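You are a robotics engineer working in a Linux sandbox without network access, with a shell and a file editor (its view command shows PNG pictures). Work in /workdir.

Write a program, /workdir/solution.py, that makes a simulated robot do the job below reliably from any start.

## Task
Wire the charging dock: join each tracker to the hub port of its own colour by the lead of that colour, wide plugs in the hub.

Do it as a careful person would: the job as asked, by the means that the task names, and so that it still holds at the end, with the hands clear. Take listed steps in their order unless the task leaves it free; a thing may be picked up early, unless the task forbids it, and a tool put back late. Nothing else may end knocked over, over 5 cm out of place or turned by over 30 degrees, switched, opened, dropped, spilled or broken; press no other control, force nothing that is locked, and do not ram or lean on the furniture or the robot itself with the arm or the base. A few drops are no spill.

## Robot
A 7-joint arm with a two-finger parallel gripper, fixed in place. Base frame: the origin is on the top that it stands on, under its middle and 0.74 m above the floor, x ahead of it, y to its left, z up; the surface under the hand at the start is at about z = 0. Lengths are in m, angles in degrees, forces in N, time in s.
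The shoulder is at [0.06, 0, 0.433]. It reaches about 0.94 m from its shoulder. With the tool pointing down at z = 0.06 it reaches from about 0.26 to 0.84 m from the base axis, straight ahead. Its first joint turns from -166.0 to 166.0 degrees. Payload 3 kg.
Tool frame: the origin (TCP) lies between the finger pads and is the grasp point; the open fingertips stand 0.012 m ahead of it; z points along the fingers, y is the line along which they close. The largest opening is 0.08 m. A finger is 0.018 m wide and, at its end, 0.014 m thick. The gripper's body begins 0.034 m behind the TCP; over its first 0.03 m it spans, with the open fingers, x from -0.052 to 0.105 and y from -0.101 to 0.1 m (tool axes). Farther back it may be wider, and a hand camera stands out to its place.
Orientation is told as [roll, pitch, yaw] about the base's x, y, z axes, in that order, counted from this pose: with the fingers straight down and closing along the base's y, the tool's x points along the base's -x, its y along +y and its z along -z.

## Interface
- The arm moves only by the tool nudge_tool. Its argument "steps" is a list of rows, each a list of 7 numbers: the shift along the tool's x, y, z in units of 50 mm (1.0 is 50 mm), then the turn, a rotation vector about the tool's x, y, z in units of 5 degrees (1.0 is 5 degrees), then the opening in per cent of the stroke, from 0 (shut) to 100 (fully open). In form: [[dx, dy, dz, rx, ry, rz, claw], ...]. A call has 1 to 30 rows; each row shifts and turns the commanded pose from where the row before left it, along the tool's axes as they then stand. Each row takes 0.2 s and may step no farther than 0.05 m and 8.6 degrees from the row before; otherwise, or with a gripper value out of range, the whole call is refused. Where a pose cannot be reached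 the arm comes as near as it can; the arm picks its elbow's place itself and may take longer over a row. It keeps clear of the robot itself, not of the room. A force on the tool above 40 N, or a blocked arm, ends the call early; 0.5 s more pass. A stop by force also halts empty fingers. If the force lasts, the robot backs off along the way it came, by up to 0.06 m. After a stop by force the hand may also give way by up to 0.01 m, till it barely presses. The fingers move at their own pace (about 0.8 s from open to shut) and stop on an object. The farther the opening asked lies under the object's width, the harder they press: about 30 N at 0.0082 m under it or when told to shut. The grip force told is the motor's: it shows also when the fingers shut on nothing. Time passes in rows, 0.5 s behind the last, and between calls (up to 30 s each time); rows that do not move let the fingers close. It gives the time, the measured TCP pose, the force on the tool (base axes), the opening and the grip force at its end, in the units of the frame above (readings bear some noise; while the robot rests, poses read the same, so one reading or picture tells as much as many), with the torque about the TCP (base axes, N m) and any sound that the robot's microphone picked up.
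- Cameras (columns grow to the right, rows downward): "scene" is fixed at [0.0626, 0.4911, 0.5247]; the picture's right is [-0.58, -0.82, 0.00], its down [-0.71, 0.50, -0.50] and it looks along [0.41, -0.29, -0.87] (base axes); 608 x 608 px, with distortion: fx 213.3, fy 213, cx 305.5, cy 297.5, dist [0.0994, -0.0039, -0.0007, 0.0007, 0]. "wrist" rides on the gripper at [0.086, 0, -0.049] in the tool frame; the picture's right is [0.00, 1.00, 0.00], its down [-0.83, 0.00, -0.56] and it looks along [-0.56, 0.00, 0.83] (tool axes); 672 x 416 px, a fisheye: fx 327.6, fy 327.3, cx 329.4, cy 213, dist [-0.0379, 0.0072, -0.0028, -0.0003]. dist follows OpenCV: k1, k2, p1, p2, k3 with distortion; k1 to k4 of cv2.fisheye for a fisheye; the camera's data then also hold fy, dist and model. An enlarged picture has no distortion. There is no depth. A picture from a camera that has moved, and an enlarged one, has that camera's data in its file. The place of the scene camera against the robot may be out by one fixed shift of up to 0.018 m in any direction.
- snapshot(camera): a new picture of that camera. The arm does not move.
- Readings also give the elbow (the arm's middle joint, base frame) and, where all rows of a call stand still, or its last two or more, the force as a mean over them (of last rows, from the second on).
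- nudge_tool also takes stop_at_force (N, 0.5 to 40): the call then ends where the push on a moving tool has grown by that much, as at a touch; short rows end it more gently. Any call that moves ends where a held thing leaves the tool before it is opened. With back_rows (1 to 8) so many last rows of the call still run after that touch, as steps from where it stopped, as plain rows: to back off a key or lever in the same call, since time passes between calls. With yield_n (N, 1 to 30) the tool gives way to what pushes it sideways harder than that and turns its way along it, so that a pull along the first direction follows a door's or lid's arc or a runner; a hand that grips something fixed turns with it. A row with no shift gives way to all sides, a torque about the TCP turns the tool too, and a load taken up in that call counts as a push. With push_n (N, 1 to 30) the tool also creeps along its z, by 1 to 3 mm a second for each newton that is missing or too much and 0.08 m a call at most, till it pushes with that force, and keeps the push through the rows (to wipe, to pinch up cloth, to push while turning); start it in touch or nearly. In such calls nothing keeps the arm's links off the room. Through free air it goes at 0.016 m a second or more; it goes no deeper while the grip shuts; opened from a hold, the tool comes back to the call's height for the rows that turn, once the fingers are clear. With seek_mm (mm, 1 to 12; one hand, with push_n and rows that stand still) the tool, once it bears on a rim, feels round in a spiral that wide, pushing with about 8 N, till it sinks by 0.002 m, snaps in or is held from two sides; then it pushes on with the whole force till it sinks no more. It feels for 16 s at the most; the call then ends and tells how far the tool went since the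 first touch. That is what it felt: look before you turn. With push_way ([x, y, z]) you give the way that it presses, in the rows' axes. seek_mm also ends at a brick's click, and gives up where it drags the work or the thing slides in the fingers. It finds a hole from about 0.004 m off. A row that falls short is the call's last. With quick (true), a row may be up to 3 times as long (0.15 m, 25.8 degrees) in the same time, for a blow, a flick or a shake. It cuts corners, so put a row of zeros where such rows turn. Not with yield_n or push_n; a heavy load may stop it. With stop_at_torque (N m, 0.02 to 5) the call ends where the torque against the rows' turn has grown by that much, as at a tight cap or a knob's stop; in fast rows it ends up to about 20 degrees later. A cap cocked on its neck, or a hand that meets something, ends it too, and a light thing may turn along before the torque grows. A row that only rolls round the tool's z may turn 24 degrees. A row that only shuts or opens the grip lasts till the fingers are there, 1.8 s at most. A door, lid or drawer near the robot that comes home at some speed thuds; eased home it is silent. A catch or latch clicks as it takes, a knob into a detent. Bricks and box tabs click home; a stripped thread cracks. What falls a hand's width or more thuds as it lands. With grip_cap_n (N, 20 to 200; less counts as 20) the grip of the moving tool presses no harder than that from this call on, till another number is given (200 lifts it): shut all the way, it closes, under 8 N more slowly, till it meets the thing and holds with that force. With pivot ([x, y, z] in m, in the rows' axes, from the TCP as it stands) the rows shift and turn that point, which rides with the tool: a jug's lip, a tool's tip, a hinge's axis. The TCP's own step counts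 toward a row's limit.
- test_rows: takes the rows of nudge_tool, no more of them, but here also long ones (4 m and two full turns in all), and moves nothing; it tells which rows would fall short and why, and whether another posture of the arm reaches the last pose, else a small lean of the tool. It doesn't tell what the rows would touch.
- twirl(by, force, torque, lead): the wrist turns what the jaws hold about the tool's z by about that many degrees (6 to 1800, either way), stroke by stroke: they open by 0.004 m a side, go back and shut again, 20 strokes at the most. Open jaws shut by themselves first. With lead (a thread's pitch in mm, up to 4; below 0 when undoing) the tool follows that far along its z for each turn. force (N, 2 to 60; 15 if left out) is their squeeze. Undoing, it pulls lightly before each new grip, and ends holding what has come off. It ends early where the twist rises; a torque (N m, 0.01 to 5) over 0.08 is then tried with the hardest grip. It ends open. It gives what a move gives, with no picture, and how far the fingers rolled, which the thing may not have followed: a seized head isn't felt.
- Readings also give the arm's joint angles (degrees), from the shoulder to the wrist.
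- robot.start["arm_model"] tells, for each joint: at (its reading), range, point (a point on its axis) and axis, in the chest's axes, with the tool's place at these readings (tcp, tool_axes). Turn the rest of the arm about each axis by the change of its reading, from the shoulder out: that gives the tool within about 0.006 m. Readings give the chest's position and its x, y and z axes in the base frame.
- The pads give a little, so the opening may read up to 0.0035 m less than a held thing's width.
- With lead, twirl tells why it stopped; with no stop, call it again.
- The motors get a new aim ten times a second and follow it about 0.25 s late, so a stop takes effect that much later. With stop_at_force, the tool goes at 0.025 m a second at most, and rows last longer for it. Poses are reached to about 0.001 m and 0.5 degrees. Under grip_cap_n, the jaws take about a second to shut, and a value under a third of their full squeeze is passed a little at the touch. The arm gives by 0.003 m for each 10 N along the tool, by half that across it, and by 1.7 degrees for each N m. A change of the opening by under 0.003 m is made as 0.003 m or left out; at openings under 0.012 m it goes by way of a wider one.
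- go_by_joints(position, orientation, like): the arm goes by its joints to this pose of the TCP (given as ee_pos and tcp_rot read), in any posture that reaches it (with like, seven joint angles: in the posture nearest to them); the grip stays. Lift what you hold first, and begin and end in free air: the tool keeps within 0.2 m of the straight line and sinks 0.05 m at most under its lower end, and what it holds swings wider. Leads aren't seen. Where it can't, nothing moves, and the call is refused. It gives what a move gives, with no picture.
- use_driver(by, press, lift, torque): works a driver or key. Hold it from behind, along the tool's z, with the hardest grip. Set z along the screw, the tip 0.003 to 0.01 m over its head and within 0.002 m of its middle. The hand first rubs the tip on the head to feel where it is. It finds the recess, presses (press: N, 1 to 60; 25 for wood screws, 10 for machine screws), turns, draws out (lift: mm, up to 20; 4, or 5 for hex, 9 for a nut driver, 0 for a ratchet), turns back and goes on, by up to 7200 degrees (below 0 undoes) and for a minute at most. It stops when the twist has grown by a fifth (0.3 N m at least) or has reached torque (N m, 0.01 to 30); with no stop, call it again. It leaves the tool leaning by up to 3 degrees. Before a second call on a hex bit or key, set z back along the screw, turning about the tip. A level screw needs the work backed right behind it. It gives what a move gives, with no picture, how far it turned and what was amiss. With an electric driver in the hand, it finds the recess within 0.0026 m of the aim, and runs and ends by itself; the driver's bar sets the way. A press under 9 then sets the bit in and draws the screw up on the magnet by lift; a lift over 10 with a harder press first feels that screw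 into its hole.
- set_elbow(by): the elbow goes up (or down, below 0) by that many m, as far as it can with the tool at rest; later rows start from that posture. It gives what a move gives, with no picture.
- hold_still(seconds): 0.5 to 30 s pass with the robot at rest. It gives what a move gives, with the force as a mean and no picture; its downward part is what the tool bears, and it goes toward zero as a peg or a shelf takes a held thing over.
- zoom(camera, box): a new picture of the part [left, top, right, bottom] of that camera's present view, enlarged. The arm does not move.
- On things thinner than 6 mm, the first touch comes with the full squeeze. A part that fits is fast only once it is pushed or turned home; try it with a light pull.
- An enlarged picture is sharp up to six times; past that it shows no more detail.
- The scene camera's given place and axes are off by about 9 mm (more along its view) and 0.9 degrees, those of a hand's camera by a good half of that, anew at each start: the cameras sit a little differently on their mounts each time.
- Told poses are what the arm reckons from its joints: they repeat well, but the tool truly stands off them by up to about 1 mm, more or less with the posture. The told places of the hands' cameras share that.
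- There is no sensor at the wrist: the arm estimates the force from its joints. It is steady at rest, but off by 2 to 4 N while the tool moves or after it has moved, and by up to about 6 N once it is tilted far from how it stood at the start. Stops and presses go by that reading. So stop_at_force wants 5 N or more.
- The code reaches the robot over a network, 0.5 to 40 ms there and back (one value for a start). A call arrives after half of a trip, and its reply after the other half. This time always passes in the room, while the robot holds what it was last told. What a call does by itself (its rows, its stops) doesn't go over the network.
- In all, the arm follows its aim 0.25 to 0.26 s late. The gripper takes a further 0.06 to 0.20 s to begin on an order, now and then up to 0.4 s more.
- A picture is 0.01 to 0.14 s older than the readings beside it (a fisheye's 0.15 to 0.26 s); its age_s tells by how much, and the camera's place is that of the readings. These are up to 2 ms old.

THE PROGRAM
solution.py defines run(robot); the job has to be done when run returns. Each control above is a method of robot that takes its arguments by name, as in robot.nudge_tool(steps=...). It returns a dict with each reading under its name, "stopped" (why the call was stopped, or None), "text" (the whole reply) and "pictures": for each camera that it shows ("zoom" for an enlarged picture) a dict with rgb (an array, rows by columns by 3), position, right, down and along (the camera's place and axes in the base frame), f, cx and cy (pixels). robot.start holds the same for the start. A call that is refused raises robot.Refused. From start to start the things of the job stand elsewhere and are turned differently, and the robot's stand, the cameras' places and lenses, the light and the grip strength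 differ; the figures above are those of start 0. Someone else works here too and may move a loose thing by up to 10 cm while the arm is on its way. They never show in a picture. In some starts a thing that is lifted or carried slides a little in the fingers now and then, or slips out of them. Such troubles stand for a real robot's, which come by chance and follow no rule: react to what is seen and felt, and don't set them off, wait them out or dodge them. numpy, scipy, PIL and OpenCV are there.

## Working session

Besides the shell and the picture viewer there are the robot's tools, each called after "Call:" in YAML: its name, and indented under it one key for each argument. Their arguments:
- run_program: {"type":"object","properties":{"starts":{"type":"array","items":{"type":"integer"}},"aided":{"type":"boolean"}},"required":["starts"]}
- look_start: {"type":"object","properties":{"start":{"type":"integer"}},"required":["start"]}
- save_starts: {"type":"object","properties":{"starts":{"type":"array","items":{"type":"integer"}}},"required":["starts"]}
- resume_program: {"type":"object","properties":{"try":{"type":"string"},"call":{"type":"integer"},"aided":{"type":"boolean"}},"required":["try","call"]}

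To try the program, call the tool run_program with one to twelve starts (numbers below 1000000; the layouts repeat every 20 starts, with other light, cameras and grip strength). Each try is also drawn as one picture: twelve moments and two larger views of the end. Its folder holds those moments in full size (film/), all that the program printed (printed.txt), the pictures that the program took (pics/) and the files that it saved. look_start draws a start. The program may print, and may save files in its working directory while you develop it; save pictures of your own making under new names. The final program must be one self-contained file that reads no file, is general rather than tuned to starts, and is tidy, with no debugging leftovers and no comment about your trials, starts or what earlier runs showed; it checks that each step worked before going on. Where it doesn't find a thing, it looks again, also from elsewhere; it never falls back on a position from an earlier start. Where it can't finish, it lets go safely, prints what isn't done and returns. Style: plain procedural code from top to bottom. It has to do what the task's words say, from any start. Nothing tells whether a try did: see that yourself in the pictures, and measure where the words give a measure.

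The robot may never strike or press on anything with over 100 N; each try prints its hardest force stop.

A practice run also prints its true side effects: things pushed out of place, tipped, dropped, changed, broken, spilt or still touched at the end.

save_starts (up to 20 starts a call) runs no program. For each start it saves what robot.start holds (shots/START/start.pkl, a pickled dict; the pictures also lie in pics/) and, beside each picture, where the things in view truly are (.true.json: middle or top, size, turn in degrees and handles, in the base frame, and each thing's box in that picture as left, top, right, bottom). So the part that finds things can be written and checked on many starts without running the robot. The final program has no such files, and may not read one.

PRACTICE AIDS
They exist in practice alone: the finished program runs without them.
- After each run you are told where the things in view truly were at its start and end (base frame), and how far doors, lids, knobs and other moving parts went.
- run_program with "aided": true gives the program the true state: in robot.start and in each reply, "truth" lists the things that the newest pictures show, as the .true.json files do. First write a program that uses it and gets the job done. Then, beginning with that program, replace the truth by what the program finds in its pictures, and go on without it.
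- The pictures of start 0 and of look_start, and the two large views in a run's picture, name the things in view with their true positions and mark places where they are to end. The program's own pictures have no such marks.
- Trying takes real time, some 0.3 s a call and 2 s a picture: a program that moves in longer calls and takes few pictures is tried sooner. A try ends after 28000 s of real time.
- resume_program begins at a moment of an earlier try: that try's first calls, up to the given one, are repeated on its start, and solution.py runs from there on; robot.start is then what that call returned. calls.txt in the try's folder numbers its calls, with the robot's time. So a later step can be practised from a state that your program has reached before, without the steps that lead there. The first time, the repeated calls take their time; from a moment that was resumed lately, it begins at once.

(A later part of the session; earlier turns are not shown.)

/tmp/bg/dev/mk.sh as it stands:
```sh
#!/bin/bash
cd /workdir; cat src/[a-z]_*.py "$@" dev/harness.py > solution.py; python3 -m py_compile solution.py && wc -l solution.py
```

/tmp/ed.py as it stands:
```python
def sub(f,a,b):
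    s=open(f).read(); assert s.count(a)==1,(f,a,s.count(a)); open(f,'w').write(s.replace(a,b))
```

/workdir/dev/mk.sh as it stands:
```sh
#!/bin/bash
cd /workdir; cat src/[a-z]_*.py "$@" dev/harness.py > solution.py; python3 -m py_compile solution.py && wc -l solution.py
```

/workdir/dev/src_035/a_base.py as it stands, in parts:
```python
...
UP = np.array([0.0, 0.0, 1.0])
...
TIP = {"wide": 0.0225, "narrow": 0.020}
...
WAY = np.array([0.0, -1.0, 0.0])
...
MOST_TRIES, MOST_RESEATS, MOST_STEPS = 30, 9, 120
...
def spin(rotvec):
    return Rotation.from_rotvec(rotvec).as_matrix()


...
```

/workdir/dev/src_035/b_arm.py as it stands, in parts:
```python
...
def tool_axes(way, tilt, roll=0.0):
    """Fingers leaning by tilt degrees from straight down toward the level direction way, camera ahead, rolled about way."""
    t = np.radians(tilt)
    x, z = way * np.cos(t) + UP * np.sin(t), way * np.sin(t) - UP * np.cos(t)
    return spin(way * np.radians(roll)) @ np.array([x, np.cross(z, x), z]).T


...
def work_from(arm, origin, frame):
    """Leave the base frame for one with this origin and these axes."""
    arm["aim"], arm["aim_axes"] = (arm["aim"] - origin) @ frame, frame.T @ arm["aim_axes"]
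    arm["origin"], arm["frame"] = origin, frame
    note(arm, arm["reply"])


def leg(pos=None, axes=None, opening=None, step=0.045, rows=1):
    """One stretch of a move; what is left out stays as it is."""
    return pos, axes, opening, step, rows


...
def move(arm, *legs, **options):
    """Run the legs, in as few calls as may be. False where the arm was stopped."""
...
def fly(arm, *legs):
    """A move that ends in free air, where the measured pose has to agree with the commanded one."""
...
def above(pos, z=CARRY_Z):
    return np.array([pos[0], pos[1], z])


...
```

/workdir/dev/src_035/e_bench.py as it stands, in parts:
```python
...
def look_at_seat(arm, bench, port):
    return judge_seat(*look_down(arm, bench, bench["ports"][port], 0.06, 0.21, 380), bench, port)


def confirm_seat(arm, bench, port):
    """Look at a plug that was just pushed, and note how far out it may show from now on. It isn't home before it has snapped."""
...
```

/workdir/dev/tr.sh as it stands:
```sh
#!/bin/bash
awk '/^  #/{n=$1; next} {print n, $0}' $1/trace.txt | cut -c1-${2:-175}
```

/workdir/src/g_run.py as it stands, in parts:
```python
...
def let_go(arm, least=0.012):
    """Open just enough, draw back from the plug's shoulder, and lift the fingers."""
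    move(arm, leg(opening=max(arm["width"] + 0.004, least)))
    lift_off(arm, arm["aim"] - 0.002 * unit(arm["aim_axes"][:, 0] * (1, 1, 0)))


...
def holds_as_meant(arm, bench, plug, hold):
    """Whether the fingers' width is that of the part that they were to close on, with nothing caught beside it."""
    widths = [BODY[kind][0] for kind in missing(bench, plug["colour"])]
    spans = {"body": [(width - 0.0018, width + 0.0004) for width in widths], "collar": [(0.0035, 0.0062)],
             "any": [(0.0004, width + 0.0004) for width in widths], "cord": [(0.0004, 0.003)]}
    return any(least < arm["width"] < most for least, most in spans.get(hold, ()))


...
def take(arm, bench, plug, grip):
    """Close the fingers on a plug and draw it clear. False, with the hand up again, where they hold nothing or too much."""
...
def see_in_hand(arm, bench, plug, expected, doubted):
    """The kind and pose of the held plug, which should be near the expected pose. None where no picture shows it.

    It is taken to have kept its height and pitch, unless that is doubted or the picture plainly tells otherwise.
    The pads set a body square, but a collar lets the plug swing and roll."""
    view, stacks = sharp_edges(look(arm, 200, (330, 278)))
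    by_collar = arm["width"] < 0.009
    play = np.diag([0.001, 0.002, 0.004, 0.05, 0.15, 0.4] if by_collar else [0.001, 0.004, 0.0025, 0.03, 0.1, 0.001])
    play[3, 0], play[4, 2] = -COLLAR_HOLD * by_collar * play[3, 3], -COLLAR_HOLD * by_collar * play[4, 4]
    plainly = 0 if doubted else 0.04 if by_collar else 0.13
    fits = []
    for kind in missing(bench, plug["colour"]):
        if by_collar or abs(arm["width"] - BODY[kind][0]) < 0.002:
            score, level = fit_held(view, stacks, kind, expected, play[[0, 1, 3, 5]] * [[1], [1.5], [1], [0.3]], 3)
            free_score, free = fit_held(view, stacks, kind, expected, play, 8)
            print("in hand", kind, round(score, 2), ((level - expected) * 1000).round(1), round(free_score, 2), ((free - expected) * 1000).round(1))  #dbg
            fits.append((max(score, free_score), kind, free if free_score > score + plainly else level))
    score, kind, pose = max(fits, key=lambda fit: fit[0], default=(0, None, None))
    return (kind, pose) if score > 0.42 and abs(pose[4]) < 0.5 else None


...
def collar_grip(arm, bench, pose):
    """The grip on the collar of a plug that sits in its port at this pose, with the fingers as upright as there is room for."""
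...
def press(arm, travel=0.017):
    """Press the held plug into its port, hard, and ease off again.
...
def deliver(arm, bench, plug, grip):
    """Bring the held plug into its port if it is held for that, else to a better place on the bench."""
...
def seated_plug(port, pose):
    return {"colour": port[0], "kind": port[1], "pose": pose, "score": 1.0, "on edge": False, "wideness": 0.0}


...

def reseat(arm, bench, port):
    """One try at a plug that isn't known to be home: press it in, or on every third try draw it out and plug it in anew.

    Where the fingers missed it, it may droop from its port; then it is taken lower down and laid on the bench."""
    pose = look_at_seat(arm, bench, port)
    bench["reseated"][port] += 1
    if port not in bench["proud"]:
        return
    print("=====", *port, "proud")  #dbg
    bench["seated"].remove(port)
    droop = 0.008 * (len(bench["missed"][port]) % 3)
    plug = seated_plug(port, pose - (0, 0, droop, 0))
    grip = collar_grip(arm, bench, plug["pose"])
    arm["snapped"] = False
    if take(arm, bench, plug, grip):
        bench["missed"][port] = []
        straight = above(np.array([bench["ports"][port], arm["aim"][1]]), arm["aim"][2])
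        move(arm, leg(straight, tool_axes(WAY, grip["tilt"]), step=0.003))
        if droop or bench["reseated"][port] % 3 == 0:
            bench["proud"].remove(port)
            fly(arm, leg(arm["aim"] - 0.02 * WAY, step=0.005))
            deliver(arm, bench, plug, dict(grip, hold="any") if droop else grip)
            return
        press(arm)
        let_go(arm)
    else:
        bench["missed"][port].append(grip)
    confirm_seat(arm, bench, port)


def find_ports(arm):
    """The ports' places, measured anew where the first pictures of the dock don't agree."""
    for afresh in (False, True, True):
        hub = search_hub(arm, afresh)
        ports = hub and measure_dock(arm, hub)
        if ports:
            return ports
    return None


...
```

```bash
cd /workdir; cat > /tmp/e1.py <<'EOF'
import sys; sys.path.insert(0,'/tmp')
from ed import sub
f='src/g_run.py'
s=open(f).read()
a=s.index('def reseat(arm, bench, port):'); b=s.index('def find_ports(arm):')
new='''def reseat(arm, bench, port):
    """One try at a plug that isn't known to be home: press it in, or on every other try draw it out and plug it in anew.

    Where the fingers miss it, it may droop from its port or stand up from it. Unless it is then held straight by its collar,
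    it is laid on the bench."""
    pose = look_at_seat(arm, bench, port)
    bench["reseated"][port] += 1
    if port not in bench["proud"]:
        return
    print("=====", *port, "proud")  #dbg
    bench["seated"].remove(port)
    stands_out = pose[1] > bench["limits"][port]
    out, up = ((0, 0), (0, -0.008), (0.004, 0.003), (0, -0.016))[len(bench["missed"][port]) % 4]
    plug = seated_plug(port, pose + (0, out, up, 0))
    grip = dict(collar_grip(arm, bench, plug["pose"]), hold="any" if stands_out else "collar")
    arm["snapped"] = False
    if take(arm, bench, plug, grip):
        bench["missed"][port], width = [], arm["width"]
        if up >= 0 and holds_as_meant(arm, bench, plug, "collar"):
            grip["hold"] = "collar"
        straight = above(np.array([bench["ports"][port], arm["aim"][1]]), arm["aim"][2])
        move(arm, leg(straight, tool_axes(WAY, grip["tilt"]), step=0.003))
        if not stands_out or (grip["hold"] == "collar" and bench["reseated"][port] % 2):
            press(arm)
        elif fly(arm, leg(arm["aim"] - 0.02 * WAY, step=0.005)) and arm["width"] > width - 0.0012:
            bench["proud"].remove(port)
            deliver(arm, bench, plug, grip)
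            return
        let_go(arm)
    else:
        bench["missed"][port].append(grip)
    confirm_seat(arm, bench, port)


'''
open(f,'w').write(s[:a]+new+s[b:])
sub(f,'''    plainly = 0 if doubted else 0.04 if by_collar else 0.13
''','')
sub(f,'''            fits.append((max(score, free_score), kind, free if free_score > score + plainly else level))''',
'''            tips_apart = abs(free[2] - level[2] + (free[4] - level[4]) * TIP[kind])
            plainly = 0 if doubted else 0.04 if by_collar else min(0.04 + 20 * tips_apart, 0.13)
            fits.append((max(score, free_score), kind, free if free_score > score + plainly else level))''')
EOF
python3 /tmp/e1.py; dev/tr.sh runs/035_start214 | grep calibration | tail -1
cat > dev/y3.py <<'EOF'

PORTS={('green','wide'):-0.058,('red','wide'):-0.029,('yellow','wide'):0,('white','wide'):0.029,('blue','wide'):0.058,('green','narrow'):-0.262,('white','narrow'):-0.19,('blue','narrow'):-0.118,('red','narrow'):0.118,('yellow','narrow'):0.19}
CAL=([-3.42,-1.34,2.49,-2.58,8.73,-0.48,12.2],[374.64,269.77,1.2,-0.5]); LOOSE_PORTS=[('white','wide'),('white','narrow'),('red','wide'),('red','narrow')]
def find_ports(arm):
    m,p=(np.array(a)/1000 for a in CAL); arm['mount']=m; work_from(arm,p[:3],spin(UP*p[3])); return PORTS
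_first_look=first_look
def first_look(arm,ports):
    bench=_first_look(arm,ports); bench['seated']=set(ports)-set(LOOSE_PORTS); bench['limits']={p:0.018*(p not in LOOSE_PORTS) for p in ports}; bench['plugs']=[]; bench['overlaps']=set()
    bench['limits']['blue','narrow']=0.0; bench['proud'].add(('blue','narrow')); bench['reseated']['blue','narrow']=1
    for p in LOOSE_PORTS: bench['tries'][p]=MOST_TRIES
    return bench
EOF
dev/mk.sh dev/y3.py; sed -n 195,204p runs/035_start214/calls.txt | cut -c1-200
```

```text
#14 calibration [-3.42 -1.34  2.49 -2.58  8.73 -0.48 12.2 ] [374.64 269.77   1.2   -0.5 ] 0.31 [55, 35, 73, 204, 204, 40, 39]
1840 solution.py
195 297.2 s nudge_tool
196 297.9 s nudge_tool
197 300.0 s nudge_tool
198 300.9 s nudge_tool
199 302.8 s nudge_tool
200 303.9 s nudge_tool
201 303.9 s zoom
202 305.4 s nudge_tool
203 305.4 s zoom
204 307.5 s nudge_tool
```

Call:
resume_program:
  try: "035_start214"
  call: 201

```text
start 214: the program ran to its end; ended at 366 s after 51 calls; force stops 0; side effects: none; picture: runs/036_start214/film.png
truly, at the start (base frame, m): red lead middle [0.543, 0.496, 0.003]; wide red plug middle [0.57, 0.395, 0.005], turned 178.0 degrees; narrow red plug middle [0.51, 0.399, 0.005], turned 178.0 degrees; yellow lead middle [0.508, 0.409, 0.002]; wide yellow plug middle [0.529, 0.307, 0.005], turned 175.0 degrees; narrow yellow plug middle [0.469, 0.313, 0.005], turned 175.0 degrees; green lead middle [0.336, 0.452, 0.002]; wide green plug middle [0.366, 0.352, 0.005], turned 180.0 degrees; narrow green plug middle [0.306, 0.354, 0.005], turned 180.0 degrees; blue lead middle [0.26, 0.431, 0.002]; wide blue plug middle [0.27, 0.327, 0.005], turned 169.0 degrees; narrow blue plug middle [0.212,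 0.34, 0.005], turned 169.0 degrees; white lead middle [0.046, 0.461, 0.002]; wide white plug middle [0.128, 0.398, 0.005], turned -144.0 degrees; narrow white plug middle [0.079, 0.364, 0.005], turned -144.0 degrees
truly, at the end (base frame, m): red lead middle [0.527, 0.512, 0.002]; wide red plug middle [0.568, 0.395, 0.005], turned -176.0 degrees; narrow red plug middle [0.446, 0.442, 0.005], turned 160.0 degrees; yellow lead middle [0.469, 0.353, 0.019]; wide yellow plug middle [0.375, 0.285, 0.034], turned 180.0 degrees; narrow yellow plug middle [0.565, 0.286, 0.034], turned -179.0 degrees; green lead middle [0.22, 0.37, 0.016]; wide green plug middle [0.317, 0.286, 0.034], turned -179.0 degrees; narrow green plug middle [0.114, 0.286, 0.034], turned 178.0 degrees; blue lead middle [0.34, 0.372, 0.017]; wide blue plug middle [0.433, 0.285, 0.034], turned -180.0 degrees; narrow blue plug middle [0.257, 0.286, 0.034], turned 180.0 degrees; white lead middle [0.046, 0.461, 0.002]; wide white plug middle [0.128, 0.398, 0.005], turned -144.0 degrees; narrow white plug middle [0.079, 0.364, 0.005], turned -144.0 degrees; cooler middle [-0.059, 0.443, 0.053], turned -180.0 degrees
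Not done: these plugs are not in their ports: wide red, wide white, narrow white, narrow red
real s 74 cpu 12.2
```

```bash
cd /workdir; dev/tr.sh runs/036_start214; dev/mk.sh; rm -rf dev/src_037; cp -r src dev/src_037
```

```text
 {('green', 'wide'): -0.058, ('red', 'wide'): -0.029, ('yellow', 'wide'): 0, ('white', 'wide'): 0.029, ('blue', 'wide'): 0.058, ('green', 'narrow'): -0.262, ('white', 'narrow'
#6 survey [('rw', 0.93, 193, 124, 4), ('rn', 0.8, 70, 170, -20), ('yw', 0.49, 188, 19, 1), ('yn', 0.49, 5, 18, 4), ('gw', 0.48, -62, 18, 0), ('gn', 0.43, -264, 18, -4), ('bw',
#8 seat blue narrow 0.83 [  0.6   1.1   0.  -27.1]
#8 ===== blue narrow proud
#12 take failed 0.3 0.0
#16 seat blue narrow 0.83 [ 0.2  4.7  0.  -8.3]
#18 seat blue narrow 0.81 [ 0.1  4.7  0.  -8. ]
#18 ===== blue narrow proud
#22 take failed -0.9 0.0
#26 seat blue narrow 0.82 [ 0.1  4.9  0.  -1.9]
#28 seat blue narrow 0.81 [-0.1  4.9  0.  -2. ]
#28 ===== blue narrow proud
#36 in hand narrow 0.6 [ 0.4 -5.9  0.  41.   0.  15. ] 0.77 [   0.4   -3.5   -1.8   25.8 -180.5  171.3]
#38 press True True 0.0048 [-0.5, 24.3, -0.4]
#43 seat blue narrow 0.76 [-0.3 -1.4  0.   0.1]
#45 seat green narrow 0.78 [ -0.   -1.6   0.  -40.5]
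#47 seat blue narrow 0.7 [  0.3  -1.2   0.  -11.6]
#47 seat blue wide 0.84 [-0.8 -0.8  0.  -4.6]
#47 seat green wide 0.94 [-0.1  0.4  0.   2.5]
#47 seat yellow wide 0.74 [ -0.2  -0.8   0.  -15.1]
#49 seat yellow narrow 0.66 [-0.5 -0.1  0.   7.9]
#51 Not done: these plugs are not in their ports: wide red, wide white, narrow white, narrow red
1829 solution.py
```

```bash
cd /workdir; dev/tr.sh runs/034_start193 | grep calibration | tail -1;  dev/tr.sh runs/034_start193 | awk '{n=substr($1,2)+0; if(n>380&&n<520)print}' | cut -c1-170
```

```text
#16 calibration [-8.69 -5.58  9.02 -0.41 18.    3.39 -0.11] [376.13 270.35   0.44   1.08] 0.35 [48, 60, 102, 164, 204, 36, 38]
#391 survey []
#393 seat white narrow 0.95 [   2.7    0.5    0.  -125.2    0. ]
#393 ===== white narrow proud
#399 press False False 0.0052 [-2.1, -0.1, 1.4]
#403 seat white narrow 0.95 [  0.8  -0.5   0.  -10.2   0. ]
#405 seat green narrow 0.86 [  1.7   0.5   0.  -87.1   0. ]
#405 seat white narrow 0.89 [  0.9  -0.1   0.  -10.8   0. ]
#407 seat blue narrow 0.73 [   2.9    0.3    0.  -152.4    0. ]
#407 seat blue wide 0.89 [-1.2 -0.1  0.  24.9  0. ]
#407 seat green wide 0.94 [ 0.  -0.5  0.  10.3  0. ]
#407 seat red wide 0.81 [ 0.1 -0.5  0.  -0.4  0. ]
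#407 seat yellow wide 0.81 [  0.3   0.    0.  -32.9   0. ]
#409 seat red narrow 0.71 [ 0.4 -0.7  0.  -9.8  0. ]
#409 seat yellow narrow 0.69 [ 0.4 -0.6  0.   1.2  0. ]
#411 seat blue narrow 0.84 [   2.3    0.6    0.  -110.9    0. ]
#417 survey []
#433 survey []
#435 seat white wide 0.09 [   2.1   -5.7    0.  -122.     0. ]
#437 ===== white wide 0.0 [-54.8 279.3] 171 False 0.0
#438 grip cord at -88 tilt 7 turn -27 roll 0 open 18 run-in 0 out [-69. -14.] price 4.60 refused 2
#440 arch 0.9 [-3. -3. 11.]
#450 ===== white wide 0.0 [-124.9  279.9] 152 False 0.0
#451 grip cord at -120 tilt 7 turn 68 roll 0 open 18 run-in 0 out [ 41. -57.] price 4.59 refused 2
#453 arch 0.87 [ 0. -1.  5.]
#463 ===== white wide 0.0 [-124.2  278. ] 162 False 0.0
#464 grip cord at -116 tilt 7 turn 55 roll 0 open 18 run-in 0 out [-57. -41.] price 4.38 refused 1
#466 arch 0.7 [ 0. -5. 13.]
#476 ===== white wide 0.0 [-174.8  280. ] 166 False 0.0
#477 grip cord at -148 tilt 7 turn 50 roll 0 open 12 run-in 0 out [ 57. -41.] price 4.42 refused 3
#479 arch 0.96 [ 0. -1.  5.]
#489 ===== white wide 0.0 [-148.5  279.3] 148 False 0.0
#490 grip cord at -140 tilt 20 turn 59 roll 0 open 12 run-in 0 out [ 43. -55.] price 4.59 refused 1
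#492 arch 0.95 [ 0. -1.  3.]
#502 ===== white wide 0.0 [-134.5  275.1] 139 False 0.0
#503 grip cord at -124 tilt 20 turn 77 roll 0 open 18 run-in 0 out [ 51. -48.] price 4.56 refused 1
#505 arch 0.93 [ 0. -3.  7.]
#515 ===== white wide 0.0 [-137.1  278.5] 143 False 0.0
#516 grip cord at -124 tilt 7 turn 77 roll 0 open 18 run-in 0 out [ 35. -61.] price 4.54 refused 1
#518 arch 0.96 [ 1. -4. 15.]
```

```bash
cd /workdir; sed -i 's/^CAL=.*; LOOSE_PORTS/CAL=([-8.69,-5.58,9.02,-0.41,18.,3.39,-0.11],[376.13,270.35,0.44,1.08]); LOOSE_PORTS/' dev/y2.py; dev/tr.sh runs/034_start193 | grep "('green', 'wide')" | cut -c1-400; grep "('green', 'wide')" runs/034_start193/trace.txt; dev/mk.sh dev/y2.py
```

```text
#16 {('green', 'wide'): -0.058, ('red', 'wide'): -0.029, ('yellow', 'wide'): 0.0, ('white', 'wide'): 0.029, ('blue', 'wide'): 0.058, ('yellow', 'narrow'): 0.19, ('red', 'narro
{('green', 'wide'): -0.058, ('red', 'wide'): -0.029, ('yellow', 'wide'): 0.0, ('white', 'wide'): 0.029, ('blue', 'wide'): 0.058, ('yellow', 'narrow'): 0.19, ('red', 'narrow'): 0.118, ('green', 'narrow'): -0.262, ('white', 'narrow'): -0.19, ('blue', 'narrow'): -0.118}
1838 solution.py
```

Call:
resume_program:
  try: "034_start193"
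  call: 435

```text
start 193: the program ran to its end; ended at 994 s after 228 calls; force stops 0; side effects: none; picture: runs/037_start193/film.png
truly, at the start (base frame, m): red lead middle [0.45, 0.506, 0.002]; wide red plug middle [0.509, 0.421, 0.005], turned -164.0 degrees; narrow red plug middle [0.452, 0.403, 0.005], turned -164.0 degrees; yellow lead middle [0.416, 0.515, 0.003]; wide yellow plug middle [0.4, 0.409, 0.005], turned 156.0 degrees; narrow yellow plug middle [0.348, 0.441, 0.005], turned 156.0 degrees; green lead middle [0.399, 0.416, 0.004]; wide green plug middle [0.446, 0.328, 0.005], turned -164.0 degrees; narrow green plug middle [0.388, 0.313, 0.005], turned -164.0 degrees; blue lead middle [0.232, 0.458, 0.002]; wide blue plug middle [0.275, 0.363, 0.005], turned -171.0 degrees; narrow blue plug middle [0.217, 0.357, 0.005], turned -175.0 degrees; white lead middle [0.181, 0.479, 0.004]; wide white plug middle [0.164, 0.376, 0.005], turned 154.0 degrees; narrow white plug middle [0.111, 0.404, 0.005], turned 154.0 degrees
truly, at the end (base frame, m): red lead middle [0.419, 0.362, 0.017]; wide red plug middle [0.346, 0.284, 0.034], turned 180.0 degrees; narrow red plug middle [0.492, 0.286, 0.033], turned -178.0 degrees; yellow lead middle [0.466, 0.37, 0.027]; wide yellow plug middle [0.376, 0.285, 0.034], turned -1.0 degrees; narrow yellow plug middle [0.565, 0.286, 0.034], turned -180.0 degrees; green lead middle [0.227, 0.369, 0.017]; wide green plug middle [0.317, 0.285, 0.034], turned -179.0 degrees; narrow green plug middle [0.115, 0.286, 0.034], turned 175.0 degrees; blue lead middle [0.337, 0.373, 0.019]; wide blue plug middle [0.432, 0.285, 0.034], turned -178.0 degrees; narrow blue plug middle [0.257,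 0.286, 0.034], turned 180.0 degrees; white lead middle [0.315, 0.339, 0.032]; wide white plug middle [0.403, 0.285, 0.034], turned -178.0 degrees; narrow white plug middle [0.186, 0.286, 0.035], turned 177.0 degrees; cooler middle [-0.058, 0.443, 0.053], turned 180.0 degrees
All five leads are plugged in.
real s 523 cpu 57.7
```

```bash
cd /workdir; dev/tr.sh runs/037_start193 | cut -c1-170; dev/mk.sh
```

```text
 {('green', 'wide'): -0.058, ('red', 'wide'): -0.029, ('yellow', 'wide'): 0, ('white', 'wide'): 0.029, ('blue', 'wide'): 0.058, ('green', 'narrow'): -0.262, ('white', 'na
#6 survey [('rw', 0.49, -29, 18, 3), ('rn', 0.49, 132, 17, 4), ('yw', 0.47, 189, 18, 1), ('yn', 0.45, 0, 17, -10), ('gw', 0.48, -265, 18, -11), ('gn', 0.45, -67, 18, -5),
#8 seat green narrow 0.86 [  1.6   0.3   0.  -86.7]
#8 seat white narrow 0.9 [ 1.1 -0.4  0.  -8.3]
#10 seat blue narrow 0.79 [   1.8   -0.4    0.  -127.9]
#10 seat blue wide 0.86 [-2.1 -1.1  0.  27.7]
#10 seat green wide 0.9 [-0.8 -1.3  0.   5.1]
#10 seat red wide 0.84 [-0.8 -1.5  0.   0.1]
#10 seat yellow wide 0.83 [ -0.5  -0.9   0.  -28.9]
#12 seat red narrow 0.7 [ 0.2 -3.2  0.  -8.9]
#12 seat yellow narrow 0.7 [ 0.2 -0.9  0.   4.3]
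#14 seat blue narrow 0.83 [   2.5    1.1    0.  -110.6]
#20 survey []
#36 survey []
#38 ===== white wide 0.0 [-52.5 277.8] 166 False 0.0
#39 grip cord at -79 tilt 7 turn -180 roll 0 open 12 run-in 0 out [ -6. -89.] price 3.79 refused 0
#41 arch 0.93 [-1. -1.  7.]
#53 ===== white wide 0.92 [-119.8  186.8] -57 False 0.47
#54 grip collar at -23 tilt 7 turn 0 roll 0 open 12 run-in -2 out [0. 0.] price 0.50 refused 0
#62 in hand wide 0.29 [   1.1    1.8    0.   -22.4    0.  -137.5] 0.72 [   1.2    0.3    3.6  -22.5   -5.3 -790.9]
#63 put down [-125.  100.] 0
#69 ===== white wide 0.86 [-109.   109.6] 17 False 0.33
#71 seat white narrow 0.95 [  0.7   0.    0.  -24.9]
#71 ===== white narrow unplug
#77 put down [-170.   80.] -34
#83 seat green narrow 0.85 [  1.6   0.2   0.  -93.6]
#85 seat blue narrow 0.73 [   3.     0.3    0.  -147.6]
#85 seat blue wide 0.87 [-1.  -0.2  0.  30.6]
#85 seat green wide 0.93 [ 0.3 -0.5  0.   4.4]
#85 seat red wide 0.82 [ 0.5 -0.5  0.   1.2]
#85 seat yellow wide 0.81 [  0.6  -0.1   0.  -33. ]
#87 seat red narrow 0.56 [ 0.5 -2.7  0.   6.8]
#87 seat yellow narrow 0.69 [ 0.4 -0.6  0.   9.3]
#89 seat blue narrow 0.79 [   2.8    1.     0.  -131.5]
#91 seat blue narrow 0.82 [   2.6    0.8    0.  -133.8]
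#91 ===== blue narrow proud
#97 press False False 0.0048 [0.2, 2.7, 2.1]
#101 seat blue narrow 0.74 [ 0.7 -0.5  0.  -4.5]
#103 ===== white wide 0.0 [-143.7  150.7] -90 False 0.0
#104 grip cord at -76 tilt 7 turn 170 roll 0 open 12 run-in 0 out [30. 63.] price 5.28 refused 0
#106 arch 0.54 [-3. -1. 47.]
#116 ===== white wide 0.83 [-68.9 195.5] 31 False 0.41
#117 grip collar at -23 tilt 7 turn 0 roll 0 open 22 run-in 24 out [0. 0.] price 1.15 refused 0
#121 take failed 3.4 0.0081
#127 ===== white wide 0.83 [-93.1 217.8] 36 False 0.31
#128 grip collar at -23 tilt 7 turn 0 roll 0 open 22 run-in 48 out [0. 0.] price 3.75 refused 0
#132 take failed 3.2 0.0148
#138 seat green narrow 0.84 [  1.6   0.5   0.  -96.5]
#140 seat blue narrow 0.71 [  1.   -0.4   0.  -13.7]
#140 seat blue wide 0.89 [-0.5  0.2  0.  30. ]
#140 seat green wide 0.93 [ 0.8 -0.2  0.  10.6]
#140 seat red wide 0.81 [ 0.9 -0.2  0.   8.1]
#140 seat yellow wide 0.82 [  1.    0.3   0.  -32.4]
#142 seat red narrow 0.75 [ 0.6 -0.8  0.  -3.5]
#142 seat yellow narrow 0.7 [ 0.6 -0.6  0.   2.2]
#148 survey [('wn', 0.78, -155, 83, -17)]
#164 survey [('wn', 0.7, -154, 83, -18)]
#166 seat white wide 0.2 [  0.6  -7.4   0.  -49.8]
#168 ===== white wide 0.0 [-111.5  266.9] -111 False 0.0
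#169 grip cord at -144 tilt 7 turn 120 roll 0 open 12 run-in 0 out [120. -75.] price 4.36 refused 0
#171 arch 0.96 [0. 1. 1.]
#183 ===== white wide 0.86 [-27.6 179.4] -1 False 0.44
#184 grip collar at -23 tilt 7 turn 0 roll 0 open 22 run-in 36 out [0. 0.] price 1.06 refused 0
#190 in hand wide 0.34 [   2.4    1.5    0.    22.4    0.  -207.4] 0.74 [   2.    -0.2    2.5   37.7  -12.4 -467.4]
#190 in hand narrow 0.32 [   3.8    1.6    0.    50.7    0.  -420.6] 0.49 [   3.5   -7.     9.2   80.9  148.  -423.3]
#192 press True True 0.0048 [1.2, 21.4, 1.2]
#197 seat white wide 0.96 [ 0.9 -0.9  0.  20.3]
#199 ===== white narrow 0.8 [-51.3 117.1] -89 True -0.05
#200 grip rolling at -1 tilt 2 turn 0 roll 16 open 13 run-in 0 out [10.  0.] price 0.50 refused 0
#209 in hand narrow 0.52 [ 1.1  3.3  0.  36.7  0.  -0. ] 0.54 [  1.    4.8  -0.3  35.1 -42.8   0.1]
#211 press False True 0.0115 [-0.2, 19.0, 1.5]
#212 short 1.6
#215 press True True 0.0044 [-4.1, 31.5, 1.2]
#220 seat white narrow 0.96 [  1.    0.1   0.  -48.9]
#222 seat green narrow 0.86 [  1.6   0.4   0.  -83.2]
#222 seat white narrow 0.89 [  1.7   0.2   0.  -55.8]
#224 seat blue narrow 0.69 [  0.4  -0.1   0.  -24.2]
#224 seat blue wide 0.88 [-1.4  0.4  0.  27.2]
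#224 seat green wide 0.91 [0.1 0.1 0.  3.9]
#224 seat red wide 0.81 [ 0.2  0.   0.  -1.3]
#224 seat white wide 0.75 [-0.8  0.2  0.  20.7]
#224 seat yellow wide 0.83 [  0.3   0.5   0.  -32.8]
#226 seat red narrow 0.74 [ 1.2 -0.7  0.   8.6]
#226 seat yellow narrow 0.7 [ 1.4 -0.8  0.   5.9]
#228 All five leads are plugged in.
1829 solution.py
```

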